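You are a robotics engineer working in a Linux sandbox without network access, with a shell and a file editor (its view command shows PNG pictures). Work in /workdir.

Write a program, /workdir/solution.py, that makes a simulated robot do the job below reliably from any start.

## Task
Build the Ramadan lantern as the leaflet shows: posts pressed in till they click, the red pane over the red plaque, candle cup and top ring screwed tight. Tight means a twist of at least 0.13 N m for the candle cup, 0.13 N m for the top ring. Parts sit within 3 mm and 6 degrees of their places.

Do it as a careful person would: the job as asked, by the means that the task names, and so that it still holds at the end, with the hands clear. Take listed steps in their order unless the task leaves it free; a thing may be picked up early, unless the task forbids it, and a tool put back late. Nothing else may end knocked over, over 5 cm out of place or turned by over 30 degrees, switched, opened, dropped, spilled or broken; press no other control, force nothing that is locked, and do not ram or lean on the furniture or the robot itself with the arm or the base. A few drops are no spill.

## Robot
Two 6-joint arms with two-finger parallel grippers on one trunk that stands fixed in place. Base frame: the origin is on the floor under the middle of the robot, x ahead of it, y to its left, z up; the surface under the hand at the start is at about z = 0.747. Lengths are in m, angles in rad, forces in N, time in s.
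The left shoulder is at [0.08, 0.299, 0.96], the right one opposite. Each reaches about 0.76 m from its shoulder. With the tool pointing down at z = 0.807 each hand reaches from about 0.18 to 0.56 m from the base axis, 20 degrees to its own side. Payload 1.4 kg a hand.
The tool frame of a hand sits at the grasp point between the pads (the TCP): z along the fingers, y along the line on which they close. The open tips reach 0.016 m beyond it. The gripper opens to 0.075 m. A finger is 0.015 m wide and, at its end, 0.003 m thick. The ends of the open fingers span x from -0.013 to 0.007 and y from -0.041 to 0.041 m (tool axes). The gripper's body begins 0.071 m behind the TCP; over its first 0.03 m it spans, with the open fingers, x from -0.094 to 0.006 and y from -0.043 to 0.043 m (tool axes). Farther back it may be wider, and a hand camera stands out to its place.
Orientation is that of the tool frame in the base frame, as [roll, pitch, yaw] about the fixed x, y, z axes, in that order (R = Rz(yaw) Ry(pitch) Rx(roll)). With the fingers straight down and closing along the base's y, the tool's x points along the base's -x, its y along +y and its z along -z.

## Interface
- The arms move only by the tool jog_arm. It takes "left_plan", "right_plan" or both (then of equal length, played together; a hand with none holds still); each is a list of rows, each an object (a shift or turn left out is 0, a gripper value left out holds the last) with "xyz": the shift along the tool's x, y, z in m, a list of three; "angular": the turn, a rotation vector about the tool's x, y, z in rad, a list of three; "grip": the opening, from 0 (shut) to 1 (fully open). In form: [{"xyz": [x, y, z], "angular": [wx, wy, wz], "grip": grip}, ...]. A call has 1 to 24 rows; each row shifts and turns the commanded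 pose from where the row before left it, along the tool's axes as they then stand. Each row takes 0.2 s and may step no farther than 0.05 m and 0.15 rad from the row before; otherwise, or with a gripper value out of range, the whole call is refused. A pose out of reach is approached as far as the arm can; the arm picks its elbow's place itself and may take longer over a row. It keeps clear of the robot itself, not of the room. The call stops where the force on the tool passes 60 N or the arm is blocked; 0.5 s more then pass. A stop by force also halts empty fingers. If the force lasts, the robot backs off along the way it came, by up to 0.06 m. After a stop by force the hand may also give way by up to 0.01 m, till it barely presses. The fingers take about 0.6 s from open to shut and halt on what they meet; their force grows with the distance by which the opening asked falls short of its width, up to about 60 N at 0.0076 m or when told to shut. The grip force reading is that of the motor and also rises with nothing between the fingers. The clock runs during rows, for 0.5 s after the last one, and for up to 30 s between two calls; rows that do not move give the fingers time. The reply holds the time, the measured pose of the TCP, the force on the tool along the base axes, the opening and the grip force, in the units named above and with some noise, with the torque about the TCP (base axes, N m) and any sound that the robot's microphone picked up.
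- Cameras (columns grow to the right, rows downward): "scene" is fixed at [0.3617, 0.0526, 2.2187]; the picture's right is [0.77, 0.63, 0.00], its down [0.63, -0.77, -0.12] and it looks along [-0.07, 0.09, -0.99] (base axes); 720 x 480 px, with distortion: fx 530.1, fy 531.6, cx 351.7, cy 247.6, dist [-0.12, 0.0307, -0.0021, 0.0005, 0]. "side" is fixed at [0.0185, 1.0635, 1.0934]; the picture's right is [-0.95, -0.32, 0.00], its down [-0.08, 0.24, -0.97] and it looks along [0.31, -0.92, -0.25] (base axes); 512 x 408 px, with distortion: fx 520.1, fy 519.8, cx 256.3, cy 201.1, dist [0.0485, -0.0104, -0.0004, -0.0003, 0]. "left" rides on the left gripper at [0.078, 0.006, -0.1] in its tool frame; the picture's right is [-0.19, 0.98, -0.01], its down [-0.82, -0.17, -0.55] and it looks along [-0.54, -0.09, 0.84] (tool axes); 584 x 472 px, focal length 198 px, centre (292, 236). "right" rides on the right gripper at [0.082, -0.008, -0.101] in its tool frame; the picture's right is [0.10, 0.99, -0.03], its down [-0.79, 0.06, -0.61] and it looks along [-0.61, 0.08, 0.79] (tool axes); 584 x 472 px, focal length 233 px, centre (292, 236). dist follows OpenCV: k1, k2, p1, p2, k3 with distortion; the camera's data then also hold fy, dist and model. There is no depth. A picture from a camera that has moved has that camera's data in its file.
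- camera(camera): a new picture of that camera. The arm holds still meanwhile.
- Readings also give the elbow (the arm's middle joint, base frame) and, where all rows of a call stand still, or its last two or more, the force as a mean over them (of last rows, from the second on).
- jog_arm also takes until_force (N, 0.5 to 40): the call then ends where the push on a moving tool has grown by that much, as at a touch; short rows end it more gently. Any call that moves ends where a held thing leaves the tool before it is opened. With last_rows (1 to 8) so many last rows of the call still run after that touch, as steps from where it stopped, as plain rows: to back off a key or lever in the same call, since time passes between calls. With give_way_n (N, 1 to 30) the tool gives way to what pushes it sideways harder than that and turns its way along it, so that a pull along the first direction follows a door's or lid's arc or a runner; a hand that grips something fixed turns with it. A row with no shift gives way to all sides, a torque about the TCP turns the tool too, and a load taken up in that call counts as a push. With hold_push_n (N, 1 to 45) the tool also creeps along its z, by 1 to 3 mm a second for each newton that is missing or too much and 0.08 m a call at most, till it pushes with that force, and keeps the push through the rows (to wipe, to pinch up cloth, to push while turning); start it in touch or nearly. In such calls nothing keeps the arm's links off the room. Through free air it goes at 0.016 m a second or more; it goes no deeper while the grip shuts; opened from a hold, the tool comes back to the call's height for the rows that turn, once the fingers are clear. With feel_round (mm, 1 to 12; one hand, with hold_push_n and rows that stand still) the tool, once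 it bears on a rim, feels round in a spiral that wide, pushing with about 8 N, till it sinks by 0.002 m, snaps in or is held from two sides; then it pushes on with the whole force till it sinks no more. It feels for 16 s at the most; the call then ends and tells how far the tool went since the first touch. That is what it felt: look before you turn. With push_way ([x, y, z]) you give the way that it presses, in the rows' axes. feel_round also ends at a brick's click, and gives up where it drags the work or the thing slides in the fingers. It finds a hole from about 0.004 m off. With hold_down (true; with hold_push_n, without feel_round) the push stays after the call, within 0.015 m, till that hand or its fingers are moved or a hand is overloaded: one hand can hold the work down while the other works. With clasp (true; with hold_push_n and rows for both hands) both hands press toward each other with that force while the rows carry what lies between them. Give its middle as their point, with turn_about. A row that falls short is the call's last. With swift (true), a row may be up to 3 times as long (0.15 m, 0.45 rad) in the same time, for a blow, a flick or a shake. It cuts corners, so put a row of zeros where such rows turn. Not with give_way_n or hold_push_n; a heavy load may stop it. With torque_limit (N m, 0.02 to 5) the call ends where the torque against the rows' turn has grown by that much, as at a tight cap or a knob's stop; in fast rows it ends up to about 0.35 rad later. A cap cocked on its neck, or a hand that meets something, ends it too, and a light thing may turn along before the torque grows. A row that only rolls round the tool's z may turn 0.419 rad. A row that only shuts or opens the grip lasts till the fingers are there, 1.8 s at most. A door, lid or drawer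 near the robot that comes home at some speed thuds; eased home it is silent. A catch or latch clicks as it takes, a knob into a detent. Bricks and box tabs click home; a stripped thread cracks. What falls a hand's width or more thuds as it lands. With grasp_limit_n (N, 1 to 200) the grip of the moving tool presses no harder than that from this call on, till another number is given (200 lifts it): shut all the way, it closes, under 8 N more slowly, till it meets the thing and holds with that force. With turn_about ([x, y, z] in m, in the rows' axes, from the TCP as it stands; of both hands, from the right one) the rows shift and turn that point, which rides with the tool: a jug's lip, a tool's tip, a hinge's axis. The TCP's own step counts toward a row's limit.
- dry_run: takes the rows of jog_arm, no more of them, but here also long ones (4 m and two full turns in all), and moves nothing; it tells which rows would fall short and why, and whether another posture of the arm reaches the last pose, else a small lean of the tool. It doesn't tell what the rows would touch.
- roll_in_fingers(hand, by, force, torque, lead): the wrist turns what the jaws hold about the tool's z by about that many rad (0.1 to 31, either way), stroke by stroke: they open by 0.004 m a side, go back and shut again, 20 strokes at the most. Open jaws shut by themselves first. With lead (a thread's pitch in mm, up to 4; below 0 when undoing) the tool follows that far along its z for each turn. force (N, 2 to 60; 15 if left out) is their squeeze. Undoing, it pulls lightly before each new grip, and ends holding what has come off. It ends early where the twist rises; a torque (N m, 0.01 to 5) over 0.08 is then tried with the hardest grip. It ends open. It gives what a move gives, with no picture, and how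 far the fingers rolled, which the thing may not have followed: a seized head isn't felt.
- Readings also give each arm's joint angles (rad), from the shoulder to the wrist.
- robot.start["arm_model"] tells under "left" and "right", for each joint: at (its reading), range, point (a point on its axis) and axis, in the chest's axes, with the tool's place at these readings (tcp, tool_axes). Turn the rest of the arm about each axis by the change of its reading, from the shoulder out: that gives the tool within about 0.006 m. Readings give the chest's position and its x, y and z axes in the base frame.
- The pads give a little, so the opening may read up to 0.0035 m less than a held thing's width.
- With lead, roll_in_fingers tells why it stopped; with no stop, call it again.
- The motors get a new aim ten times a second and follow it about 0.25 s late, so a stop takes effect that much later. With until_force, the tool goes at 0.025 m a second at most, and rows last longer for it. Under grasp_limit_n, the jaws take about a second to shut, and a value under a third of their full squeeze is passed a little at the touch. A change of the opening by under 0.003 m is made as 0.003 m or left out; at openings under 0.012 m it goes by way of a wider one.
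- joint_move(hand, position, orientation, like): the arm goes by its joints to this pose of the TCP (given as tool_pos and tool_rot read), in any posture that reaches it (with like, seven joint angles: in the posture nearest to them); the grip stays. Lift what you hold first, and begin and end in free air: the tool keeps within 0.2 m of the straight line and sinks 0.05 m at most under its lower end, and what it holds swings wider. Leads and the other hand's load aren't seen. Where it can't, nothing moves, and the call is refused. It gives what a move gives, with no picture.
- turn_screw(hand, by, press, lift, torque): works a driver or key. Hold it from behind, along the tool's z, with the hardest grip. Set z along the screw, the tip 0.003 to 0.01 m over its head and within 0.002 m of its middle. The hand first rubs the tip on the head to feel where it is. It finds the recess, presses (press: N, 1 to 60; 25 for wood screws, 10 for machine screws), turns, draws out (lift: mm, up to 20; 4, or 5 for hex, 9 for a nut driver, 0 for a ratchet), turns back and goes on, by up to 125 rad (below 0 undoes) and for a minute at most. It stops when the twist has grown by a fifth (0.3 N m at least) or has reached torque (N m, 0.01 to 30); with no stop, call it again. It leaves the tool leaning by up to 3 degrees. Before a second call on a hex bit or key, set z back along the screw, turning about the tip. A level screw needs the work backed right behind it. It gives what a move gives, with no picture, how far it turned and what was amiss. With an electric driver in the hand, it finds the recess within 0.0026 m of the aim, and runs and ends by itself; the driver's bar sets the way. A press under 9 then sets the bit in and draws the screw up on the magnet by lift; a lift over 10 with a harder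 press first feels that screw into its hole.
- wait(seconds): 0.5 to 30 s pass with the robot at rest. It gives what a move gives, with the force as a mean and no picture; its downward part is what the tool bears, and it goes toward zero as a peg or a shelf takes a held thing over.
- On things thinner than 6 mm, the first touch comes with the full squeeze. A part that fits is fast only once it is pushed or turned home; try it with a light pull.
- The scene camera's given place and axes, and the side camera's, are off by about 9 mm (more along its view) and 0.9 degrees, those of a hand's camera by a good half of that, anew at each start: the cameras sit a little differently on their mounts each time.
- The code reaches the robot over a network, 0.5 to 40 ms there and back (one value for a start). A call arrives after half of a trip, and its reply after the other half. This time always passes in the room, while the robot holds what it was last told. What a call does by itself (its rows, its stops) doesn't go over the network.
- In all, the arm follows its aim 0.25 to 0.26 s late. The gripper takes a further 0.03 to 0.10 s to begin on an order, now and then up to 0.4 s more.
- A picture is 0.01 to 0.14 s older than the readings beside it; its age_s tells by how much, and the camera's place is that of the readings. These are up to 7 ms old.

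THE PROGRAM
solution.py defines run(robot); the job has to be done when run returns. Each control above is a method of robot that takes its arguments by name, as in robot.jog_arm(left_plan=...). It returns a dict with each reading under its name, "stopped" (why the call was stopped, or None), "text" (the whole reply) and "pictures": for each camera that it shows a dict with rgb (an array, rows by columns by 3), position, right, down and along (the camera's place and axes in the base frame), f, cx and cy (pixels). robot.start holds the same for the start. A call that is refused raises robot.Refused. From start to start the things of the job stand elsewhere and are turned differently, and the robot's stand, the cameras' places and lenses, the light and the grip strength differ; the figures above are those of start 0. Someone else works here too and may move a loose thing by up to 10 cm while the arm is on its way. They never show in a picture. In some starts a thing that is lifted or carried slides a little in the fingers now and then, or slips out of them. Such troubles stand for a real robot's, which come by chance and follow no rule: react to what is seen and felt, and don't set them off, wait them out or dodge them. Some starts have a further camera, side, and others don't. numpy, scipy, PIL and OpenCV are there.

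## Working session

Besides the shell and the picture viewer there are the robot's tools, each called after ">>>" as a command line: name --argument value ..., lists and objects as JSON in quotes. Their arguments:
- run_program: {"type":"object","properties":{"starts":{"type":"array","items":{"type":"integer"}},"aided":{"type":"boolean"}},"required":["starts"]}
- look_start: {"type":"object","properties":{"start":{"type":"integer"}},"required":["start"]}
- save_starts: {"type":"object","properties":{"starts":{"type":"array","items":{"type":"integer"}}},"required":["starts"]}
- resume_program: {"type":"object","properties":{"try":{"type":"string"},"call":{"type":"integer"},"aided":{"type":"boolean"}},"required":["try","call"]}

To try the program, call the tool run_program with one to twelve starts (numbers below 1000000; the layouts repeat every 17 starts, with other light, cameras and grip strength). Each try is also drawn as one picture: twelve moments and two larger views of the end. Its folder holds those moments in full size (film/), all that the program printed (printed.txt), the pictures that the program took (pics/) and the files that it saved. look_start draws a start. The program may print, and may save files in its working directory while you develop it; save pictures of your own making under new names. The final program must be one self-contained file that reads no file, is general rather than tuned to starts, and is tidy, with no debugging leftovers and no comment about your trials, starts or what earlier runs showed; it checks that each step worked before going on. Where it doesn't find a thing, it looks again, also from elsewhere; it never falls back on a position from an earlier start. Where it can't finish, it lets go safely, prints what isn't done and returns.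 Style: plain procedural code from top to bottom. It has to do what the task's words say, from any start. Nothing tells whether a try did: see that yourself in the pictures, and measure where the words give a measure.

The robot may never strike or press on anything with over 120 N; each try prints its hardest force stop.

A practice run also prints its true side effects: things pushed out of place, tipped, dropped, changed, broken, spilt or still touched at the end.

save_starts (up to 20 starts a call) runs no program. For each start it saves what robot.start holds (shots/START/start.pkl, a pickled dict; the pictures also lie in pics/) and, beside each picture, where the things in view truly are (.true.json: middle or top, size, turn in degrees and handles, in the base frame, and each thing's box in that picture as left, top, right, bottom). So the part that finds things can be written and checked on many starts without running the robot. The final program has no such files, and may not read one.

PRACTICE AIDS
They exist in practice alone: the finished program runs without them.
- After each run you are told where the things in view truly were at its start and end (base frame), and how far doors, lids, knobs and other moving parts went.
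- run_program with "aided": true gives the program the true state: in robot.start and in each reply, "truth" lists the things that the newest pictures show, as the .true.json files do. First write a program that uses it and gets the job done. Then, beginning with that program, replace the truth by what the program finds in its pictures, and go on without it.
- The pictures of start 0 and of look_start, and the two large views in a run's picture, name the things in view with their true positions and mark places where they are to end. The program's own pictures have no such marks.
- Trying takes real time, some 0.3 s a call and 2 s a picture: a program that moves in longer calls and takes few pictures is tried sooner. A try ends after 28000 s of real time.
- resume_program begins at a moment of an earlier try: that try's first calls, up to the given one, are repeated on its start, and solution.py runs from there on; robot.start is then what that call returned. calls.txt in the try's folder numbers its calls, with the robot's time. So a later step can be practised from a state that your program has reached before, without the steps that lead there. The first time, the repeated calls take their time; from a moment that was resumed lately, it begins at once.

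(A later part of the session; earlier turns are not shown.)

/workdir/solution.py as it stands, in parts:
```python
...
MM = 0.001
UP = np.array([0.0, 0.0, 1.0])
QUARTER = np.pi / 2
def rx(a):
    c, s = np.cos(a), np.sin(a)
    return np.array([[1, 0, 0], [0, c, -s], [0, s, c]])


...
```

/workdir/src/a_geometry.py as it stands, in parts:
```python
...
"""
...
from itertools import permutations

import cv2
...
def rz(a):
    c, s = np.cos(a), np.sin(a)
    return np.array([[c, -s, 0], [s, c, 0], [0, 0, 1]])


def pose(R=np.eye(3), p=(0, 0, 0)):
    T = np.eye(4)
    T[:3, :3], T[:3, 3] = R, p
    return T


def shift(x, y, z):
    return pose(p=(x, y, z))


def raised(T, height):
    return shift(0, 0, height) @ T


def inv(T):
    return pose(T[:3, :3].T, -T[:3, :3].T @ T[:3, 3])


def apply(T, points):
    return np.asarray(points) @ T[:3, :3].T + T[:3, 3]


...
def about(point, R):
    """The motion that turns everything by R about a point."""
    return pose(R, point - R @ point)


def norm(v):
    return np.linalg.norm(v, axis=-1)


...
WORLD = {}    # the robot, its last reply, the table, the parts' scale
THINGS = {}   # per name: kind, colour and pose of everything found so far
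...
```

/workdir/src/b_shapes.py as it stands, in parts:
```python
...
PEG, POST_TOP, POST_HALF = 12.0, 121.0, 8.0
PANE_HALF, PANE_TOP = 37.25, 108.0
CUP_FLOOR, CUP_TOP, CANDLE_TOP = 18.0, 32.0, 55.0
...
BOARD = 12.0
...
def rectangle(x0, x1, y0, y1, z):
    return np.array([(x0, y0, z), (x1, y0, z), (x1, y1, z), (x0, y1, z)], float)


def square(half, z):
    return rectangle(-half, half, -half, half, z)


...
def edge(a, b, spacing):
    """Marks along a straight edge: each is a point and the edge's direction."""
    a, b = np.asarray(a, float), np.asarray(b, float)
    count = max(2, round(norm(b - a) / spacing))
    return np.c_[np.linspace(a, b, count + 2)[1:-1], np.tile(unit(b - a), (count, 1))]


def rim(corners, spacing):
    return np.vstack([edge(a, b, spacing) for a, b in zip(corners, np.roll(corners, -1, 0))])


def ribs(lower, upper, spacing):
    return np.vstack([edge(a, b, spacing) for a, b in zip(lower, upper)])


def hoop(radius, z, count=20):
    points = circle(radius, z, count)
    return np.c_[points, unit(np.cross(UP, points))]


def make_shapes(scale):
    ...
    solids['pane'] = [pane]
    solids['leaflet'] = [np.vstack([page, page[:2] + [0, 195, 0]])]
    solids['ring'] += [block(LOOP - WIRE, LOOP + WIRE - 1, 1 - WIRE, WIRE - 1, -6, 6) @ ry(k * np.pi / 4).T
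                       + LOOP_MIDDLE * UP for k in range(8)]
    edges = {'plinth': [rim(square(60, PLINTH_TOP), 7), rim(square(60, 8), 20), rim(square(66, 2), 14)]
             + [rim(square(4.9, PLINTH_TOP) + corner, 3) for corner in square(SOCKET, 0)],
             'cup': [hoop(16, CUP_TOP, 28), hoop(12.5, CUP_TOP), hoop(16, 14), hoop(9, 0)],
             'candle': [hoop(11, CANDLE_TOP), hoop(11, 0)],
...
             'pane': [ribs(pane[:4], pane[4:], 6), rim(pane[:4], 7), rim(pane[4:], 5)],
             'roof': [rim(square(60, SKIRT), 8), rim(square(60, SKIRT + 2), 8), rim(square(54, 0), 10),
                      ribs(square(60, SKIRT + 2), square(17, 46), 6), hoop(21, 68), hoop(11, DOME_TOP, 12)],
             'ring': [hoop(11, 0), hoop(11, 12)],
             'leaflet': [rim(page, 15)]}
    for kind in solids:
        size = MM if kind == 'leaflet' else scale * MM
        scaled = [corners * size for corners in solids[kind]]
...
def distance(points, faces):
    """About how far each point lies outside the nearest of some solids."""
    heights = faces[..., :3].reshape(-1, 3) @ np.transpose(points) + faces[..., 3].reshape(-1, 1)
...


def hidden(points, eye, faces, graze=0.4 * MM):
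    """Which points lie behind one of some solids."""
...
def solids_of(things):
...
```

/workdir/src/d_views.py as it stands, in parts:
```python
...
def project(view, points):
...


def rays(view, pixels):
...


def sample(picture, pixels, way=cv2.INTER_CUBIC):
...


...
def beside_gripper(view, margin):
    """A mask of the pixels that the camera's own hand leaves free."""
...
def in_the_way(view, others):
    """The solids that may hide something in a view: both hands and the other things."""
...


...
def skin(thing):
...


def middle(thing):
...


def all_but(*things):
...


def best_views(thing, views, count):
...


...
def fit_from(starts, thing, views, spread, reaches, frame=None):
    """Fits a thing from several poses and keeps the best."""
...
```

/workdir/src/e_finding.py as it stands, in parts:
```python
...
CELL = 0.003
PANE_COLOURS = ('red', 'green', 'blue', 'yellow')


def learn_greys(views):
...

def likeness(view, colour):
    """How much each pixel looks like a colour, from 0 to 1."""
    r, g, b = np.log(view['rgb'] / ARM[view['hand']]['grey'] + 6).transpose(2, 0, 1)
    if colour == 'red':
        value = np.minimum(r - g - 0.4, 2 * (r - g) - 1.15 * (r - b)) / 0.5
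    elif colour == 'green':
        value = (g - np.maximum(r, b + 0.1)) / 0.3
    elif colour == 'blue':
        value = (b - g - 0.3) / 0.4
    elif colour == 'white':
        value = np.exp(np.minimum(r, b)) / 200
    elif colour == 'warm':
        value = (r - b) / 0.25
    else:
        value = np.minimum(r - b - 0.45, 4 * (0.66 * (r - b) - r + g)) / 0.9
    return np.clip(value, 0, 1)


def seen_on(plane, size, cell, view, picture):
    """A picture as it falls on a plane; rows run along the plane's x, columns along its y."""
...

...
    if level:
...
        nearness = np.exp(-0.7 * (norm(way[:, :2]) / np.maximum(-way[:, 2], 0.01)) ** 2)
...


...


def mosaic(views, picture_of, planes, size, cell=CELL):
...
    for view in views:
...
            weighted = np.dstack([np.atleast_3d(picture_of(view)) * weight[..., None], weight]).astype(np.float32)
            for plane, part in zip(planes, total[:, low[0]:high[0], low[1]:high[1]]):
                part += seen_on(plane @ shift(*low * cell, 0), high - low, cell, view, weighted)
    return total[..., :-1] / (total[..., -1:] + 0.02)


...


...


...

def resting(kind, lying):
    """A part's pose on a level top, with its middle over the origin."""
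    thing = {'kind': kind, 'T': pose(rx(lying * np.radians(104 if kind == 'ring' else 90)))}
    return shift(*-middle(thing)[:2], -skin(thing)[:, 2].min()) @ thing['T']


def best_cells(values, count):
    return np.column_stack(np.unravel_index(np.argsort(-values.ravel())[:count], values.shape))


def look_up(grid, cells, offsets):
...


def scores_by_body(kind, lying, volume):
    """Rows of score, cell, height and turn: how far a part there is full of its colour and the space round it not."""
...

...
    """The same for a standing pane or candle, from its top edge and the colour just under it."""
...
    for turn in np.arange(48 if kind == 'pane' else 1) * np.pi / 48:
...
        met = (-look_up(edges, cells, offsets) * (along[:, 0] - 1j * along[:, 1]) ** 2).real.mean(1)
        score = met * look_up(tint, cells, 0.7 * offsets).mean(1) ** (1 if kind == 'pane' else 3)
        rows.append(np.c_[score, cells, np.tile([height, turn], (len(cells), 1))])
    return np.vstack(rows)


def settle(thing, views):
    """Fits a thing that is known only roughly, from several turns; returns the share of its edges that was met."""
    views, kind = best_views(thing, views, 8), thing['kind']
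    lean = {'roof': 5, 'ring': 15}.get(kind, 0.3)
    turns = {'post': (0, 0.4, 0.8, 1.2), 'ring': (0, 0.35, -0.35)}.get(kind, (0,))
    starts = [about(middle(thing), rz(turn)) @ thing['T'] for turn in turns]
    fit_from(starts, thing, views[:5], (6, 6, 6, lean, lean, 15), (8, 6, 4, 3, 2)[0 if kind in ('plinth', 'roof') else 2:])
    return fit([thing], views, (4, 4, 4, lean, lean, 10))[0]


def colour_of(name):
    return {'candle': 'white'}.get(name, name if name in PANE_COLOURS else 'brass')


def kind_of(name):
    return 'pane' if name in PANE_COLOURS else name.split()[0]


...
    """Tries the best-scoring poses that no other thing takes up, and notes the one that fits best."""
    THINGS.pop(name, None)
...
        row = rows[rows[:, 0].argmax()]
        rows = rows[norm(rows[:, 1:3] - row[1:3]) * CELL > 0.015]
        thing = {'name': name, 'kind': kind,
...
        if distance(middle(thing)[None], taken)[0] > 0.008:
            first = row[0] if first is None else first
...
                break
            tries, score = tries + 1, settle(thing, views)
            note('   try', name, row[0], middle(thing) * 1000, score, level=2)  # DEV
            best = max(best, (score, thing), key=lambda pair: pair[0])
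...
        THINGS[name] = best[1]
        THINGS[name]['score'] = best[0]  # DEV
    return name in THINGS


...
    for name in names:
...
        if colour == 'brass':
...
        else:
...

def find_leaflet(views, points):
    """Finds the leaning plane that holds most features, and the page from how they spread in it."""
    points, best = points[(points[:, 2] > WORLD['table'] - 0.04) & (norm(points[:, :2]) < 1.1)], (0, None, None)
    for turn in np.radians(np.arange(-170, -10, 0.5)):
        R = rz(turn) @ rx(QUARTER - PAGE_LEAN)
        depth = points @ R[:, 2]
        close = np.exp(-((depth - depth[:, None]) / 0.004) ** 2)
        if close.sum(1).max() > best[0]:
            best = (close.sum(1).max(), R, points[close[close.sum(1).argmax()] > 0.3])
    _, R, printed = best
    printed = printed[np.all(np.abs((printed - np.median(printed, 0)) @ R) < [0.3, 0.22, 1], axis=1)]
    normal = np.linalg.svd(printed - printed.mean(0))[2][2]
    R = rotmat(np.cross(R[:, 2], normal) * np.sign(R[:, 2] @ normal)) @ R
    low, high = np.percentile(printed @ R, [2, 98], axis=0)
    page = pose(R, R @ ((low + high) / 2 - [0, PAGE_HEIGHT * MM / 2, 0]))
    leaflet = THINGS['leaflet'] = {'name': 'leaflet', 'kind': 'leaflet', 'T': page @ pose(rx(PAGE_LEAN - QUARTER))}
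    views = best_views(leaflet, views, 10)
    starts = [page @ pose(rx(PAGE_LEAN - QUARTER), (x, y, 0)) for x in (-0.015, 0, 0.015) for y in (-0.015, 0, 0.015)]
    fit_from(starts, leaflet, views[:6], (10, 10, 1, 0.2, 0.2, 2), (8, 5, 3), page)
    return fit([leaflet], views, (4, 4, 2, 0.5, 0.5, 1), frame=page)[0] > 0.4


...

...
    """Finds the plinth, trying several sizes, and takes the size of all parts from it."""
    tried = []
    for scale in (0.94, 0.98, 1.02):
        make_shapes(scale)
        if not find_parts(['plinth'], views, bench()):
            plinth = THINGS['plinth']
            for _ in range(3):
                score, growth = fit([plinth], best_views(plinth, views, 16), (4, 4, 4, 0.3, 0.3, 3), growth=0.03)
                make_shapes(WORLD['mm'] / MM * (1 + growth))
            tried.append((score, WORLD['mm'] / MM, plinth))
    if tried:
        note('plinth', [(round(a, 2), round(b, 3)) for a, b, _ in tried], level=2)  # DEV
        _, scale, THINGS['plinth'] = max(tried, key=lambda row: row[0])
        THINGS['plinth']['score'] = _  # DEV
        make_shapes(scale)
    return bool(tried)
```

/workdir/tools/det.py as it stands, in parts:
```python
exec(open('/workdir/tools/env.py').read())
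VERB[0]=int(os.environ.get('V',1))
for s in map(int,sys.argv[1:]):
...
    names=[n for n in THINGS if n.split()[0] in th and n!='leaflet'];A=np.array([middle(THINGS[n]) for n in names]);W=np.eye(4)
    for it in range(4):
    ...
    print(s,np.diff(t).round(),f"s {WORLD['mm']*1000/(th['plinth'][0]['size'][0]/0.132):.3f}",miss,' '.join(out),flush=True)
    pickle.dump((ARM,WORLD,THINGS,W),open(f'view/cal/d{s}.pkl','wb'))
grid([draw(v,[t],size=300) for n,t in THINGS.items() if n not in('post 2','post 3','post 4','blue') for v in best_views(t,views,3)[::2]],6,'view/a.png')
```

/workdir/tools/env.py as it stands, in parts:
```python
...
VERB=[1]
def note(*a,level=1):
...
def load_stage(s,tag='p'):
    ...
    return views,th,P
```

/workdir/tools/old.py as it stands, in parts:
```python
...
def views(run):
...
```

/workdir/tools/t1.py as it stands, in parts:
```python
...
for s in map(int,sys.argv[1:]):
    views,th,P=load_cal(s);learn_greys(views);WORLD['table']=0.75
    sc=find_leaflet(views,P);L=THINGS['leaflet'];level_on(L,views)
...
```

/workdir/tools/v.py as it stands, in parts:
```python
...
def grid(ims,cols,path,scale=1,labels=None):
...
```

View /workdir/view/a.png

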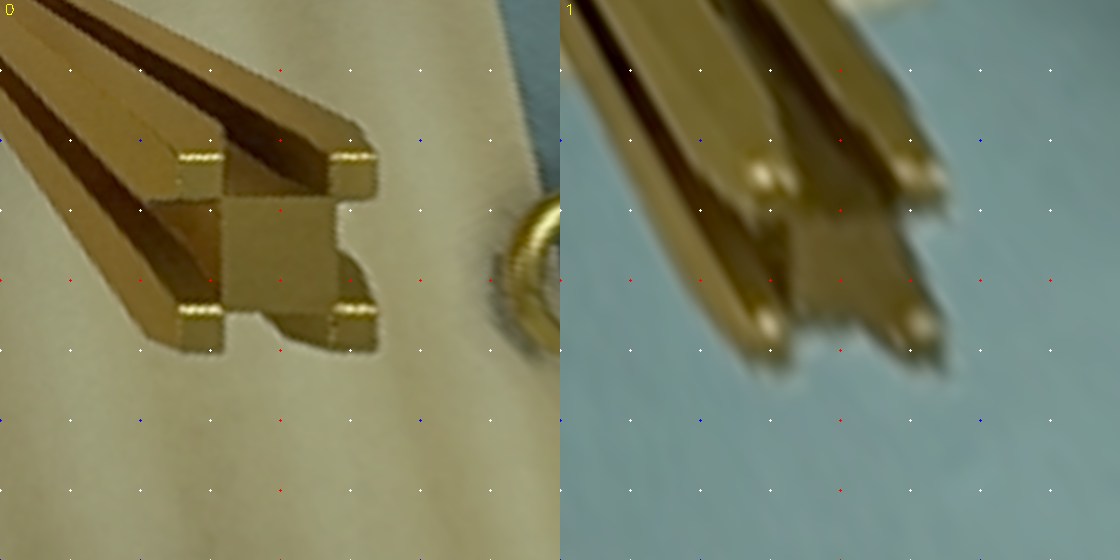

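```bash
cd /workdir && python3 - <<'E'
s=open('src/b_shapes.py').read()
s=s.replace("""             'post': [ribs(square(POST_HALF, PEG), square(POST_HALF, POST_TOP), 6), rim(square(POST_HALF, PEG), 4),
                      rim(square(POST_HALF - 1, POST_TOP), 4), ribs(square(4.5, 1), square(4.5, PEG), 3),
                      rim(square(3.5, 0), 3)],""","""             'post': [ribs(rectangle(-x, x, -y, y, PEG), rectangle(-x, x, -y, y, POST_TOP - 6), spacing)
                      for x, y, spacing in ((POST_HALF, POST_HALF, 6), (POST_HALF, 2, 14), (2, POST_HALF, 14))]
             + [rim(square(POST_HALF, PEG), 4), rim(square(4, POST_TOP), 4), rim(square(3.5, 0), 3),
                ribs(square(4.5, 1), square(4.5, PEG), 3)] + [rim(square(7, POST_TOP), 2)[k::7] for k in (0, 6)],""")
open('src/b_shapes.py','w').write(s)
s=open('src/e_finding.py').read()
s=s.replace("WHOLE_TABLE = np.array([[-0.12, -0.65], [0.9, 0.92]])\n","")
a=s.index('def mosaic');b=s.index('def resting')
s=s[:a]+'''def trust_in(view, level):
    """How much each pixel counts: the hand not at all; on a level plane the near ones most, the leaflet not."""
    weight = beside_gripper(view, 4).astype(np.float32)
    if level:
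        eye, way = view['T'][:3, 3], rays(view, np.indices((59, 73))[::-1].reshape(2, -1).T * 8 + 3.5)
        nearness = np.exp(-0.7 * (norm(way[:, :2]) / np.maximum(-way[:, 2], 0.01)) ** 2)
        nearness[hidden(eye + 2 * way, eye, np.vstack([solids_of([THINGS['leaflet']]), view['hands']]))] = 0
        weight *= cv2.resize(nearness.reshape(59, 73).astype(np.float32), SIZE)
    return weight


def below(view, plane, size, cell):
    """The first and last cells of the part of a grid that lies near a view."""
    return np.clip((apply(inv(plane), view['T'][:3, 3])[:2] + [[-0.5], [0.5]]) / cell, 0, size).astype(int)


def mosaic(views, picture_of, planes, size, cell=CELL):
    """The mean of the views' pictures on some planes."""
    total = np.zeros((len(planes), *size, np.atleast_3d(picture_of(views[0])).shape[2] + 1), np.float32)
    for view in views:
        low, high = below(view, planes[0], size, cell)
        if np.all(high > low):
            weight = trust_in(view, planes[0][2, 2] > 0.9)
            weighted = np.dstack([np.atleast_3d(picture_of(view)) * weight[..., None], weight]).astype(np.float32)
            for plane, part in zip(planes, total[:, low[0]:high[0], low[1]:high[1]]):
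                part += seen_on(plane @ shift(*low * cell, 0), high - low, cell, view, weighted)
    return total[..., :-1] / (total[..., -1:] + 0.02)


def bench():
    """The strip of the table in front of the leaflet, as a patch: its corner's pose and its size in cells."""
    corner = THINGS['leaflet']['T'] @ shift(-0.6, -0.42, 0)
    return raised(corner, WORLD['table'] - corner[2, 3]), np.array([400, 170])


def patch_around(point, reach):
    return shift(point[0] - reach, point[1] - reach, WORLD['table']), np.full(2, int(2 * reach / CELL))


def colour_volume(views, colour, patch, heights):
    planes = [raised(patch[0], height) for height in heights]
    return mosaic(views, lambda view: np.sqrt(likeness(view, colour)), planes, patch[1])[..., 0]


def level_edges(views, patch, height):
    """The level edges at a height, as complex numbers: twice the angle of the edge's normal, and as their
    length how well the views agree on it."""
    plane, size = patch[0] @ shift(-CELL / 4, -CELL / 4, height), patch[1]
    total, count = np.zeros(2 * size, np.complex64), np.full(2 * size, 0.3, np.float32)
    for view in views:
        low, high = below(view, plane, 2 * size, CELL / 2)
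        if np.all(high > low + 2):
            flat, weight = (seen_on(plane @ shift(*low * CELL / 2, 0), high - low, CELL / 2, view, picture)
                            for picture in (np.sqrt(view['rgb'] + np.float32(4)), np.sqrt(trust_in(view, True))))
            twice = sum(np.moveaxis((cv2.Sobel(flat, -1, 0, 1) + 1j * cv2.Sobel(flat, -1, 1, 0)) ** 2, 2, 0))
            weight = cv2.erode(weight, np.ones((5, 5), np.uint8))
            total[low[0]:high[0], low[1]:high[1]] += weight * twice / (np.abs(twice) + 4)
            count[low[0]:high[0], low[1]:high[1]] += weight
    return (total / count).reshape(size[0], 2, size[1], 2).mean((1, 3))


'''+s[b:]
a=s.index('def scores_by_rim');b=s.index('def settle')
s=s[:a]+'''def scores_by_rim(kind, height, edges, tint):
    """The same for a standing pane or candle, from its top edge and the colour just under it."""
    marks = edge([-PANE_HALF, 0, 0], [PANE_HALF, 0, 0], 3) if kind == 'pane' else hoop(11, 0)
    cells, rows = best_cells(cv2.blur(np.abs(edges), (3, 3) if kind == 'pane' else (9, 9)) * tint ** 2, 2000), []
    for turn in np.arange(48 if kind == 'pane' else 1) * np.pi / 48:
        offsets, along = (marks[:, :3] @ rz(turn).T)[:, :2] * WORLD['mm'] / CELL, marks[:, 3:] @ rz(turn).T
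        met = (-look_up(edges, cells, offsets) * (along[:, 0] - 1j * along[:, 1]) ** 2).real.mean(1)
        score = met * look_up(tint, cells, 0.7 * offsets).mean(1) ** (1 if kind == 'pane' else 3)
        rows.append(np.c_[score, cells, np.tile([height, turn], (len(cells), 1))])
    return np.vstack(rows)


'''+s[b:]
a=s.index('def search');b=s.index('def find_leaflet')
s=s[:a]+'''def colour_of(name):
    return {'candle': 'white'}.get(name, name if name in PANE_COLOURS else 'brass')


def kind_of(name):
    return 'pane' if name in PANE_COLOURS else name.split()[0]


def search(name, views, patch, rows, lying=False):
    """Tries the best-scoring poses that no other thing takes up, and notes the one that fits best."""
    THINGS.pop(name, None)
    kind, taken, best, tries, first = kind_of(name), solids_of(THINGS.values()), (0.0, None), 0, None
    while len(rows) and tries < 6 and best[0] < 0.6:
        row = rows[rows[:, 0].argmax()]
        rows = rows[norm(rows[:, 1:3] - row[1:3]) * CELL > 0.015]
        thing = {'name': name, 'kind': kind,
                 'T': patch[0] @ pose(rz(row[4]), row[1:4] * [CELL, CELL, 1]) @ resting(kind, lying)}
        if distance(middle(thing)[None], taken)[0] > 0.008:
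            first = row[0] if first is None else first
            if best[0] > 0.45 and row[0] < 0.5 * first:
                break
            tries, score = tries + 1, settle(thing, views)
            note('   try', name, row[0], middle(thing) * 1000, score, level=2)  # DEV
            best = max(best, (score, thing), key=lambda pair: pair[0])
    if best[0] > 0.35:
        THINGS[name] = best[1]
        THINGS[name]['score'] = best[0]  # DEV
    return name in THINGS


def find_parts(names, views, patch):
    """Looks for some parts on a patch of the table; returns the names of those that it misses."""
    volume = cache(lambda colour: colour_volume(views, colour, patch, np.arange(27) * 2 * CELL) ** 3)
    edges = cache(lambda height: level_edges(views, patch, height))
    for name in names:
        kind, colour, mm = kind_of(name), colour_of(name), WORLD['mm']
        if colour == 'brass':
            search(name, views, patch, scores_by_body(kind, kind == 'ring', volume(colour)), kind == 'ring')
        else:
            top, heights = (PANE_TOP if kind == 'pane' else CANDLE_TOP) * mm, np.array([0, BOARD * mm])
            tints = colour_volume(views, colour, patch, heights + top - 3 * mm)
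            search(name, views, patch, np.vstack([scores_by_rim(kind, height, edges(height + top), tint)
                                                  for height, tint in zip(heights, tints)]))
    return [name for name in names if name not in THINGS]


'''+s[b:]
s=s[:s.index('def where_panes_stand')]
s=s.replace("def find_plinth(views, box):","def find_plinth(views):").replace("find_parts(['plinth'], views, box)","find_parts(['plinth'], views, bench())")
open('src/e_finding.py','w').write(s)
s=open('src/a_geometry.py').read()
s=s.replace("from itertools import permutations\n","from functools import cache\nfrom itertools import permutations\n",1)
open('src/a_geometry.py','w').write(s)
s=open('tools/det.py').read()
a=s.index("    views,th,P=load_cal");b=s.index("    names=[n for")
s=s[:a]+'''    views,th,P=load_stage(s);t=[time.time()]
    miss=find_parts(['roof','post 1','post 2','post 3','post 4','cup','ring'],views,bench());t.append(time.time())
    miss+=find_parts([*PANE_COLOURS,'candle'],views,bench());t.append(time.time())
'''+s[b:]
s=s.replace("lf {sc:.2f} ","")
open('tools/det.py','w').write(s)
E
(python3 tools/det.py 0 2 4 6 8 10 12 14 16 > view/da.txt 2>&1 & python3 tools/det.py 1 3 5 7 9 11 13 15 > view/db.txt 2>&1; wait; cat view/da.txt view/db.txt | sort -n)
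```

```text
0 [5. 8.] s 1.001 [] pl 90[-2 -0 -3 y-0] ro 85 po 79 po 74 po 84 po 80 cu 86 ri 63 re 78 gr 80 bl 80 ye 80 ca 86
1 [5. 8.] s 0.999 [] pl 84 ro 70 po 77 po 80 po 77 po 79 cu 78[2 -2 -2 y0] ri 71 re 57 gr 62 bl 63[1 1 -2 y0] ye 63 ca 67
2 [6. 9.] s 1.001 ['ring'] pl 81 ro 36[116 262 -9 y-17] po 73 po 70 po 70 po 71 cu 66[2 0 -1 y0] re 53[1 -1 -2 y-0] gr 72 bl 68 ye 69 ca 82
3 [6. 9.] s 0.997 [] pl 90[-2 -1 -3 y-0] ro 81[-2 -0 2 y0] po 80 po 71[1 -0 0 y-4] po 63[4 -2 -1 y-43] po 56[-1 -1 -7 y-0] cu 87 ri 59 re 56 gr 57 bl 72 ye 79 ca 73
4 [4. 7.] s 0.997 [] pl 87[1 1 -3 y0] ro 79 po 72 po 70 po 62[1 -2 0 y18] po 62[0 -0 -2 y3] cu 84 ri 69 re 77 gr 69[-2 0 2 y-0] bl 68[-2 1 2 y0] ye 75 ca 70[-2 0 3 y0]
5 [6. 9.] s 0.996 ['roof'] pl 89[-0 -0 -4 y0] po 72 po 68[-0 -2 1 y-1] po 71 po 81 cu 66 ri 65 re 82[0 2 -0 y-0] gr 77 bl 80 ye 70 ca 85
6 [6. 8.] s 1.000 [] pl 84 ro 67 po 57 po 54 po 54[0 0 -1 y-8] po 59[-4 10 -11 y30] cu 75 ri 53 re 52 gr 58[-2 -0 -0 y-0] bl 73 ye 51 ca 59
7 [5. 9.] s 1.000 [] pl 87 ro 73 po 79 po 74 po 75 po 55[2 1 -3 y6] cu 81 ri 71[1 1 -2 y-1] re 61 gr 54 bl 56 ye 52[-0 -1 4 y1] ca 59
8 [5. 7.] s 1.000 [] pl 87 ro 80 po 70 po 64[1 0 -10 y1] po 60[1 -2 -11 y-0] po 59[2 -0 -1 y-7] cu 84 ri 45[-68 -110 7 y-38] re 63 gr 70 bl 66 ye 71 ca 75
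9 [5. 7.] s 0.996 [] pl 82[-2 -1 -3 y-0] ro 74 po 63 po 62[1 -1 1 y3] po 50[1 1 -0 y-9] po 46 cu 64 ri 59 re 69[-1 2 0 y-0] gr 66 bl 65 ye 69 ca 68[-2 0 2 y0]
10 [5. 9.] s 0.998 [] pl 92 ro 82 po 82 po 81 po 83 po 81 cu 84 ri 68 re 77 gr 72 bl 88 ye 76 ca 84
11 [ 5. 10.] s 0.998 [] pl 89 ro 81 po 64 po 75 po 74 po 47[1 -1 -1 y16] cu 76 ri 60[-1 -2 -2 y-4] re 77 gr 64 bl 76 ye 65[0 1 5 y-0] ca 83
12 [5. 7.] s 0.986 [] pl 81[-1 1 -3 y-0] ro 76 po 81 po 78[-0 -2 2 y-1] po 56[2 -2 -1 y12] po 42[2 -5 -1 y-31] cu 78 ri 62[-1 -2 2 y3] re 62[0 2 -1 y1] gr 66[1 3 -1 y-1] bl 62 ye 69[0 3 -0 y0] ca 61[-3 2 1 y0]
13 [6. 8.] s 0.988 [] pl 80[0 0 -3 y-0] ro 71 po 64 po 64 po 65 po 71 cu 61 ri 59[-0 -2 -0 y-0] re 71 gr 78 bl 65 ye 59 ca 74
14 [5. 8.] s 0.999 [] pl 88[-1 -1 -3 y0] ro 86[0 -1 2 y-1] po 66[1 0 -2 y-1] po 72 po 71 po 81 cu 80 ri 36[-104 -25 -0 y73] re 81 gr 80 bl 84 ye 86 ca 87
15 [6. 8.] s 0.997 [] pl 77 ro 75[-1 1 -4 y0] po 64[0 -1 2 y1] po 70 po 64[-1 -1 3 y-1] po 60 cu 67 ri 49 re 61 gr 60 bl 58 ye 60 ca 75
16 [5. 8.] s 0.998 [] pl 88 ro 80 po 77 po 63 po 74[-0 -2 2 y2] po 71 cu 83 ri 61 re 80 gr 80[-1 0 -2 y-0] bl 75[-1 1 -2 y-0] ye 78 ca 84
```

```bash
cd /workdir && cat > tools/t2.py <<'E'
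exec(open('/workdir/tools/env.py').read())
ims=[];VERB[0]=2
for a in sys.argv[1:]:
    s,n=a.split(':');s=int(s)
    views,th,P=load_stage(s,'d');W=pickle.load(open(f'view/cal/d{s}.pkl','rb'))[3]
    c=apply(inv(W),th[n][0]['centre']);print(s,n,c*1000,th[n][0].get('tilt'),th[n][0].get('yaw'))
    find_parts([n],views,bench())
    pa=patch_around(c,0.09);h=c[2]-WORLD['table']
    ims.append(mosaic(views,lambda v:v['rgb'],[raised(pa[0],h)],pa[1]*5,CELL/5)[0].astype(np.uint8)[::-1,::-1])
    ims.append(cv2.resize((255*colour_volume(views,'brass',pa,[h])[0]**3).astype(np.uint8),None,fx=5,fy=5)[::-1,::-1,None].repeat(3,2))
grid(ims,6,'view/a.png')
E
python3 tools/t2.py 2:roof 5:roof 2:ring 8:ring 14:ring
```

```text
2 roof [ 350.63 -225.29  787.25] 0 58.0
   try roof 0.346 [461.44  30.02 785.89] 0.275
   try roof 0.25 [466.37  41.22 774.29] 0.309
   try roof 0.232 [468.56  36.29 778.19] 0.359
   try roof 0.232 [453.41  26.   786.29] 0.217
   try roof 0.23 [457.32  32.05 778.7 ] 0.287
   try roof 0.222 [463.8   29.77 778.18] 0.224
5 roof [ 229.89 -243.14  792.34] 8 -20.0
   try roof 0.296 [430.   -15.57 792.65] 0.293
   try roof 0.255 [460.69 -16.78 782.04] 0.231
   try roof 0.214 [426.62 -13.94 798.41] 0.2
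   try roof 0.206 [434.   -31.02 792.76] 0.254
   try roof 0.205 [443.35 -30.7  794.1 ] 0.311
   try roof 0.204 [432.31 -12.61 799.8 ] 0.248
2 ring [513.3  294.58 750.25] 104 -34.0
   try ring 0.311 [531.48 319.77 745.81] 0.224
   try ring 0.302 [443.02 400.62 749.95] 0.278
   try ring 0.27 [372.47 305.78 754.31] 0.156
   try ring 0.233 [458.62 387.4  747.48] 0.295
   try ring 0.227 [516.12 299.06 757.16] 0.306
   try ring 0.225 [ 460.53 -262.98  743.9 ] 0.154
8 ring [131.42 776.23 767.11] 84 104.0
   try ring 0.217 [-52.22 762.63 781.38] 0.355
   try ring 0.212 [590.41  84.01 771.89] 0.333
   try ring 0.207 [ 62.27 667.15 773.98] 0.453
   try ring 0.197 [ -6.76 639.98 762.47] 0.328
   try ring 0.196 [576.64  86.54 767.86] 0.308
   try ring 0.187 [ 88.25 621.84 775.36] 0.251
14 ring [495.54 451.33 751.26] 82 16.0
   try ring 0.357 [476.94 462.74 745.99] 0.304
   try ring 0.355 [492.4  452.07 749.69] 0.34
   try ring 0.326 [391.76 425.04 751.15] 0.362
   try ring 0.319 [384.9  352.58 759.42] 0.258
   try ring 0.27 [490.34 479.8  749.09] 0.258
   try ring 0.198 [ 415.24 -352.51  754.21] 0.412
```

View /workdir/view/a.png

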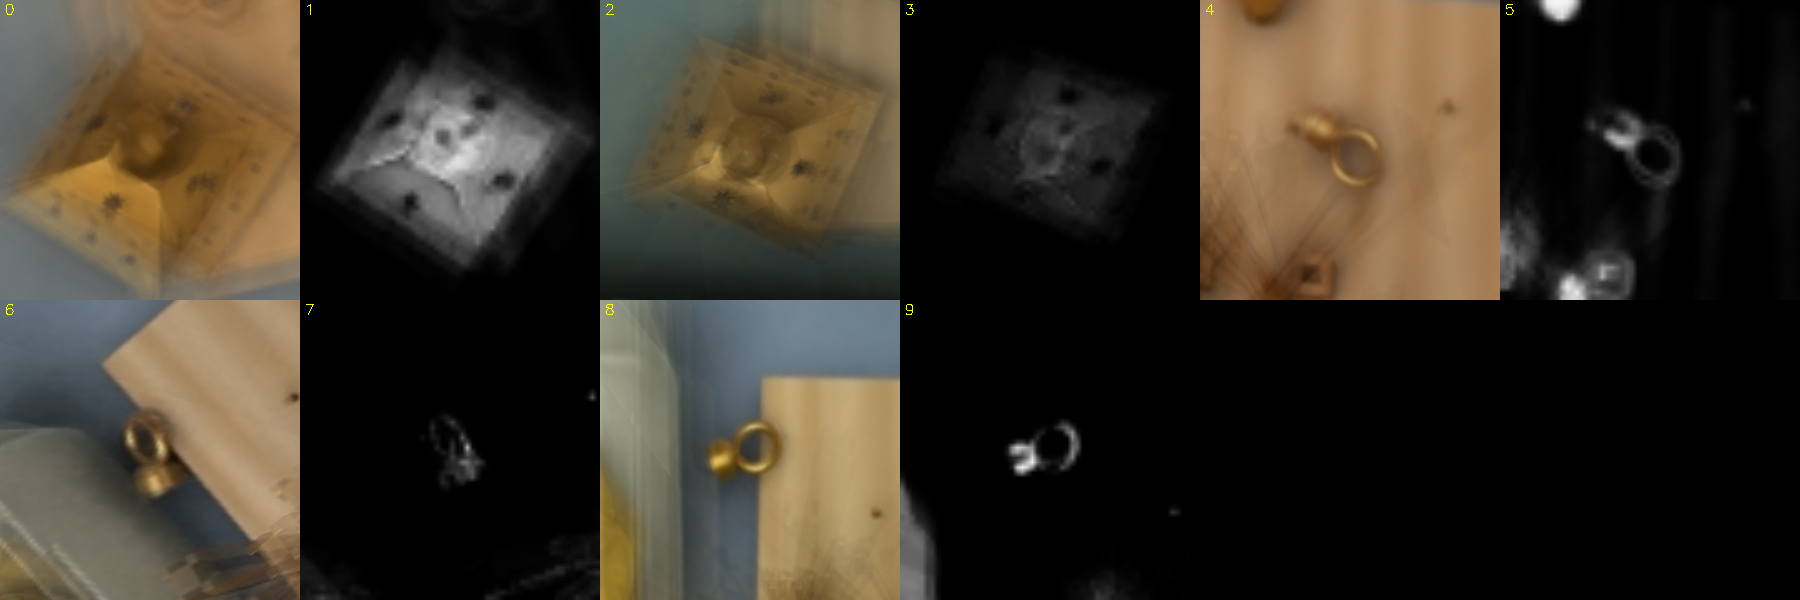

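```bash
cd /workdir && python3 - <<'E'
s=open('src/e_finding.py').read()
a=s.index('def resting');b=s.index('def best_cells')
s=s[:a]+'''def resting(kind, lying):
    """A part's pose on a level top, with its middle over the origin; the ring's with its loop round it."""
    if kind == 'ring':
        return pose(rx(QUARTER)) @ shift(0, 0, -LOOP_MIDDLE * WORLD['mm'])
    thing = {'kind': kind, 'T': pose(rx(lying * QUARTER))}
    return shift(*-middle(thing)[:2], -skin(thing)[:, 2].min()) @ thing['T']


'''+s[b:]
a=s.index('def scores_by_rim');b=s.index('def colour_of')
s=s[:a]+'''def scores_by_rim(kind, height, edges, tint):
    """The same from level edges and the colour at them: a standing pane's or candle's top, the ring's loop."""
    if kind == 'pane':
        marks, turns = edge([-PANE_HALF, 0, 0], [PANE_HALF, 0, 0], 3), np.arange(48) * np.pi / 48
        cells = best_cells(cv2.blur(np.abs(edges), (3, 3)) * tint ** 2, 2000)
    else:
        marks = hoop(11, 0) if kind == 'candle' else np.vstack([hoop(LOOP + k * WIRE, 0) for k in (-1, 0, 1)])
        cells, turns = np.argwhere(tint >= 0), [0]
    rows, (inward, power) = [], {'pane': (0.7, 1), 'candle': (0.7, 3), 'ring': (1, 1)}[kind]
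    for turn in turns:
        offsets, along = (marks[:, :3] @ rz(turn).T)[:, :2] * WORLD['mm'] / CELL, marks[:, 3:] @ rz(turn).T
        met = (-look_up(edges, cells, offsets) * (along[:, 0] - 1j * along[:, 1]) ** 2).real.mean(1)
        score = met * look_up(tint, cells, inward * offsets).mean(1) ** power
        rows.append(np.c_[score, cells, np.tile([height, turn], (len(cells), 1))])
    return np.vstack(rows)


def settle(thing, views):
    """Fits a thing that is known only roughly, from several turns; returns the share of its edges that was met."""
    views, kind = best_views(thing, views, 8), thing['kind']
    lean = {'roof': 5, 'ring': 20}.get(kind, 0.3)
    turns = {'post': np.arange(4) * np.pi / 8, 'ring': np.arange(16) * np.pi / 8}.get(kind, (0,))
    pivot = apply(thing['T'], LOOP_MIDDLE * WORLD['mm'] * UP) if kind == 'ring' else middle(thing)
    reaches = (8, 6, 4, 3, 2) if kind in ('plinth', 'roof') else (4, 3, 2)
    fit_from([about(pivot, rz(turn)) @ thing['T'] for turn in turns], thing, views[:5], (6, 6, 6, lean, lean, 15), reaches)
    return fit([thing], views, (4, 4, 4, lean, lean, 10))[0]


'''+s[b:]
s=s.replace('''        if distance(middle(thing)[None], taken)[0] > 0.008:''','''        if distance(middle(thing)[None], taken)[0] > 0.008 and distance(skin(thing), taken).min() > -0.005:''')
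a=s.index("        if colour == 'brass':");b=s.index('    return [name for name in names if name not in THINGS]')
s=s[:a]+'''        if kind in ('pane', 'candle', 'ring'):
            top = {'pane': PANE_TOP, 'candle': CANDLE_TOP, 'ring': 0}[kind] * mm
            heights = np.array([7, 13, 19] if kind == 'ring' else [0, BOARD]) * mm
            tints = colour_volume(views, colour, patch, heights + 0.96 * top)
            rows = np.vstack([scores_by_rim(kind, h, edges(h + top), tint) for h, tint in zip(heights, tints)])
        else:
            rows = scores_by_body(kind, False, volume(colour))
        search(name, views, patch, rows)
'''+s[b:]
open('src/e_finding.py','w').write(s)
E
python3 tools/t2.py 2:roof 5:roof 2:ring 8:ring 14:ring 0:ring 6:ring 15:ring
```

```text
2 roof [ 350.63 -225.29  787.25] 0 58.0
   try roof 0.232 [468.56  36.29 778.19] 0.359
   try roof 0.208 [ 351.2  -224.87  783.5 ] 0.775
5 roof [ 229.89 -243.14  792.34] 8 -20.0
   try roof 0.255 [460.69 -16.78 782.04] 0.231
   try roof 0.205 [443.35 -30.7  794.1 ] 0.311
   try roof 0.18 [ 231.17 -242.79  793.96] 0.764
2 ring [513.3  294.58 750.25] 104 -34.0
   try ring 0.361 [ 475.17 -253.69  745.7 ] 0.38
   try ring 0.187 [514.38 295.6  749.36] 0.543
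8 ring [131.42 776.23 767.11] 84 104.0
   try ring 0.169 [567.5  192.51 773.25] 0.368
   try ring 0.147 [-42.56 781.05 771.83] 0.365
   try ring 0.099 [-25.5  773.32 779.76] 0.435
   try ring 0.088 [-54.6  762.96 779.37] 0.403
   try ring 0.084 [  9.17 831.92 783.21] 0.292
   try ring 0.083 [-20.28 769.03 782.25] 0.353
14 ring [495.54 451.33 751.26] 82 16.0
   try ring 0.253 [ 475.88 -247.32  753.53] 0.446
   try ring 0.21 [494.81 453.41 750.29] 0.558
   try ring 0.141 [331.35 533.02 747.06] 0.213
   try ring 0.135 [490.48 561.93 755.41] 0.236
0 ring [375.85 599.96 754.36] 82 19.0
   try ring 0.233 [376.28 599.8  753.57] 0.649
6 ring [137.89 638.73 767.69] 104 -90.0
   try ring 0.217 [138.76 639.17 765.8 ] 0.534
   try ring 0.132 [225.18 611.6  750.77] 0.221
15 ring [304.65 318.05 759.62] 104 -124.0
   try ring 0.213 [ 436.05 -246.95  767.  ] 0.324
   try ring 0.165 [293.46 320.52 756.86] 0.446
   try ring 0.082 [387.22 434.19 767.54] 0.329
   try ring 0.076 [434.92 543.19 768.69] 0.227
   try ring 0.071 [395.51 606.77 751.96] 0.186
   try ring 0.07 [316.55 310.87 754.85] 0.358
```

```bash
cd /workdir && python3 - <<'E'
s=open('src/e_finding.py').read()
a=s.index('def resting');b=s.index('def find_leaflet')
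s=s[:a]+'''def resting(kind, R):
    """The pose of a part that is turned by R and rests on a level top, with its middle over the origin."""
    thing = {'kind': kind, 'T': pose(R)}
    return pose(R, [*-middle(thing)[:2], -skin(thing)[:, 2].min()])


def best_cells(values, count):
    return np.column_stack(np.unravel_index(np.argsort(-values.ravel())[:count], values.shape))


def look_up(grid, cells, offsets):
    strides = np.array(grid.strides) // grid.itemsize
    return grid.ravel().take((cells @ strides[-2:])[:, None] + offsets.round().astype(int) @ strides, mode='clip')


def guesses_from(scores, cells, patch, T):
    return [(scores[i], patch[0] @ shift(*cells[i] * CELL, 0) @ T) for i in np.argsort(-scores)[:60]]


def guesses_by_body(kind, R, patch, volume):
    """Scores and poses: how far a part there is full of its colour and the space round it is not."""
    rest = {'kind': kind, 'T': resting(kind, R)}
    cloud = np.random.default_rng(0).uniform(skin(rest).min(0) - [0.02, 0.02, 0], skin(rest).max(0) + 0.02, (20000, 3))
    cloud = cloud[cloud[:, 2] > 0.1 * skin(rest)[:, 2].max()]
    gap = distance(cloud, solids_of([rest]))
    inside, around = cloud[(gap < 0) & (gap > -0.008)][:90], cloud[(gap > 0.006) & (gap < 0.016)][:130]
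    layer = volume[int((inside[:, 2].mean() + 0.009) / (2 * CELL))]
    width = 2 * int(np.ptp(inside[:, :2], axis=0).min() / CELL / 2) + 1
    cells = best_cells(cv2.blur(layer, (width, width)) / (0.15 + cv2.blur(layer, (2 * width + 9, 2 * width + 9))), 2500)
    turns = np.arange(24) * np.pi / 12 if R[2, 2] < 0.9 else np.arange(9 if SYMMETRY[kind] else 1) * np.pi / 18
    guesses, root = [], np.sqrt(volume)
    for T in [pose(rz(turn), height * UP) for turn in turns for height in (0, BOARD * WORLD['mm'])]:
        fill, halo = (look_up(root, cells, apply(T, points)[:, [2, 0, 1]] / CELL / [2, 1, 1]) for points in (inside, around))
        scores = (fill.mean(1) - np.square(np.square(halo)).mean(1) ** 0.25) / (0.5 + halo.mean(1))
        guesses += guesses_from(scores, cells, patch, T @ rest['T'])
    return guesses


def guesses_by_rim(kind, height, patch, edges, tint):
    """The same for a standing pane or candle, from its top edge and the colour just under it."""
    marks = edge([-PANE_HALF, 0, 0], [PANE_HALF, 0, 0], 3) if kind == 'pane' else hoop(11, 0)
    cells, guesses = best_cells(cv2.blur(np.abs(edges), (3, 3) if kind == 'pane' else (9, 9)) * tint ** 2, 2000), []
    for turn in np.arange(48 if kind == 'pane' else 1) * np.pi / 48:
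        offsets, along = (marks[:, :3] @ rz(turn).T)[:, :2] * WORLD['mm'] / CELL, marks[:, 3:] @ rz(turn).T
        met = (-look_up(edges, cells, offsets) * (along[:, 0] - 1j * along[:, 1]) ** 2).real.mean(1)
        scores = met * look_up(tint, cells, 0.7 * offsets).mean(1) ** (1 if kind == 'pane' else 3)
        guesses += guesses_from(scores, cells, patch, pose(rz(turn), height * UP))
    return guesses


def colour_of(name):
    return {'candle': 'white'}.get(name, name if name in PANE_COLOURS else 'brass')


def kind_of(name):
    return 'pane' if name in PANE_COLOURS else name.split()[0]


def contrast(thing, views):
    """How much more of its colour a thing shows than what is seen just beside it."""
    own, sums = solids_of([thing]), np.zeros((2, 2))
    for view in views:
        eye, pixels = view['T'][:3, 3], project(view, skin(thing))
        low, high = np.clip([pixels.min(0) - 6, pixels.max(0) + 6], 0, SIZE - 1)
        pixels = np.random.default_rng(0).uniform(low, high, (400, 2))
        near, far = (eye + rays(view, pixels) * (norm(middle(thing) - eye) + more) for more in (0, 0.15))
        free = ~hidden(near, eye, in_the_way(view, all_but(thing)))
        looks = likeness(view, colour_of(thing['name']), sample(view['rgb'], pixels[None], cv2.INTER_LINEAR))[0]
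        beside = hidden(far, eye, own, -6 * MM) & ~hidden(far, eye, own, -1.5 * MM)
        sums += [(looks[free & part].sum(), (free & part).sum()) for part in (hidden(far, eye, own), beside)]
    return np.subtract(*sums[:, 0] / (sums[:, 1] + 5))


def settle(thing, starts, views):
    """Fits a thing from some rough poses; returns how well its edges and its colour bear the best one out."""
    views, lean = best_views(thing, views, 8), {'roof': 5, 'ring': 15}.get(thing['kind'], 0.3)
    reaches = (8, 6, 4, 3, 2) if thing['kind'] in ('plinth', 'roof') else (4, 3, 2)
    fit_from(starts, thing, views[:5], (6, 6, 4, lean, lean, 15), reaches)
    return fit([thing], views, (4, 4, 3, lean, lean, 10))[0] + min(contrast(thing, views), 0.3)


def search(name, views, guesses):
    """Tries the places of the best guesses that no other thing takes up, and notes the one that fits best."""
    THINGS.pop(name, None)
    taken, best, tries = solids_of(THINGS.values()), (0.0, None), 0
    poses = np.array([T for _, T in sorted(guesses, key=lambda pair: -pair[0])])
    while len(poses) and tries < 6 and best[0] < 0.85 - 0.05 * tries:
        thing = {'name': name, 'kind': kind_of(name), 'T': poses[0]}
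        close = norm((poses @ inv(poses[0]) @ np.r_[middle(thing), 1])[:, :2] - middle(thing)[:2]) < 0.015
        starts, poses = poses[close], poses[~close]
        if distance(middle(thing)[None], taken)[0] > 0.008 and (distance(skin(thing), taken) < 0).mean() < 0.04:
            first = np.sort(np.unique(starts[:, :3, :3].round(3), axis=0, return_index=True)[1])
            tries, score = tries + 1, settle(thing, starts[first[:9 if thing['kind'] in ('post', 'ring') else 1]], views)
            note('   try', name, middle(thing) * 1000, score, contrast(thing, best_views(thing, views, 8)), level=2)  # DEV
            best = max(best, (score, thing), key=lambda pair: pair[0])
    if best[0] > 0.5:
        THINGS[name] = best[1]
        THINGS[name]['score'] = best[0]  # DEV
    return name in THINGS


def find_parts(names, views, patch):
    """Looks for some parts on a patch of the table; returns the names of those that it misses."""
    volume = cache(lambda colour: colour_volume(views, colour, patch, np.arange(27) * 2 * CELL) ** 3)
    edges = cache(lambda height: level_edges(views, patch, height))
    for name in names:
        kind, colour, mm, guesses = kind_of(name), colour_of(name), WORLD['mm'], []
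        if kind in ('pane', 'candle'):
            top, heights = (PANE_TOP if kind == 'pane' else CANDLE_TOP) * mm, np.array([0, BOARD * mm])
            for height, tint in zip(heights, colour_volume(views, colour, patch, heights + top - 3 * mm)):
                guesses += guesses_by_rim(kind, height, patch, edges(height + top), tint)
        else:
            for lean, roll in RING_RESTS if kind == 'ring' else [(0, 0)]:
                guesses += guesses_by_body(kind, rx(lean) @ rz(roll), patch, volume(colour))
        search(name, views, guesses)
    return [name for name in names if name not in THINGS]


'''+s[b:]
s=s.replace("PANE_COLOURS = ('red', 'green', 'blue', 'yellow')\n","PANE_COLOURS = ('red', 'green', 'blue', 'yellow')\nRING_RESTS = np.radians([(104, 0), (82, 0), (84, 40), (84, -40)])\n")
s=s.replace('''def likeness(view, colour):
    """How much each pixel looks like a colour, from 0 to 1."""
    r, g, b = np.log(view['rgb'] /''','''def likeness(view, colour, rgb):
    """How much some pixels of a view look like a colour, from 0 to 1."""
    r, g, b = np.log(rgb /''')
s=s.replace("np.sqrt(likeness(view, colour))","np.sqrt(likeness(view, colour, view['rgb']))")
open('src/e_finding.py','w').write(s)
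E
python3 tools/t2.py 2:roof 5:roof 2:ring 8:ring 14:ring 0:ring 6:ring 15:ring 6:red 6:candle 7:yellow
```

```text
2 roof [ 350.63 -225.29  787.25] 0 58.0
5 roof [ 229.89 -243.14  792.34] 8 -20.0
2 ring [513.3  294.58 750.25] 104 -34.0
   try ring [521.73 307.16 748.38] 0.572 0.2
   try ring [ 467.26 -255.61  748.02] 0.628 0.285
   try ring [529.46 299.61 751.79] 0.446 0.203
   try ring [452.54 388.7  753.06] 0.522 0.235
   try ring [518.25 310.78 750.14] 0.577 0.226
8 ring [131.42 776.23 767.11] 84 104.0
   try ring [592.37  62.99 776.78] 0.666 0.173
   try ring [568.74  67.26 775.8 ] 0.498 0.119
   try ring [ 17.29 864.77 772.13] 0.49 0.089
   try ring [582.87  65.17 780.74] 0.606 0.161
14 ring [495.54 451.33 751.26] 82 16.0
   try ring [494.79 453.65 750.74] 0.725 0.426
   try ring [497.16 467.9  763.61] 0.555 0.254
   try ring [ 412.13 -342.62  759.44] 0.545 0.076
0 ring [375.85 599.96 754.36] 82 19.0
   try ring [376.12 599.49 753.44] 0.945 0.458
6 ring [137.89 638.73 767.69] 104 -90.0
   try ring [138.79 639.11 765.92] 0.831 0.609
15 ring [304.65 318.05 759.62] 104 -124.0
   try ring [310.01 301.03 761.64] 0.431 0.23
   try ring [310.5  314.17 760.02] 0.483 0.168
   try ring [ 370.85 -365.82  754.53] 0.356 0.108
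   try ring [ 379.49 -329.55  744.72] 0.247 0.032
6 red [588.87  67.72 815.69] 0 -61.0
   try red [588.37  68.78 816.58] 0.681 0.159
   try red [587.24  69.58 817.24] 0.794 0.159
6 candle [533.88 248.72 791.69] 0 -120.0
   try candle [532.04 248.   792.21] 0.652 0.067
   try candle [ 28.85 632.44 770.43] 0.241 0.081
   try candle [-48.55 714.68 776.27] 0.14 0.064
   try candle [-61.67 687.92 789.66] 0.112 0.007
7 yellow [ 351.78 -311.97  806.21] 0 91.0
   try yellow [ 351.33 -312.77  805.92] 0.919 0.476
```

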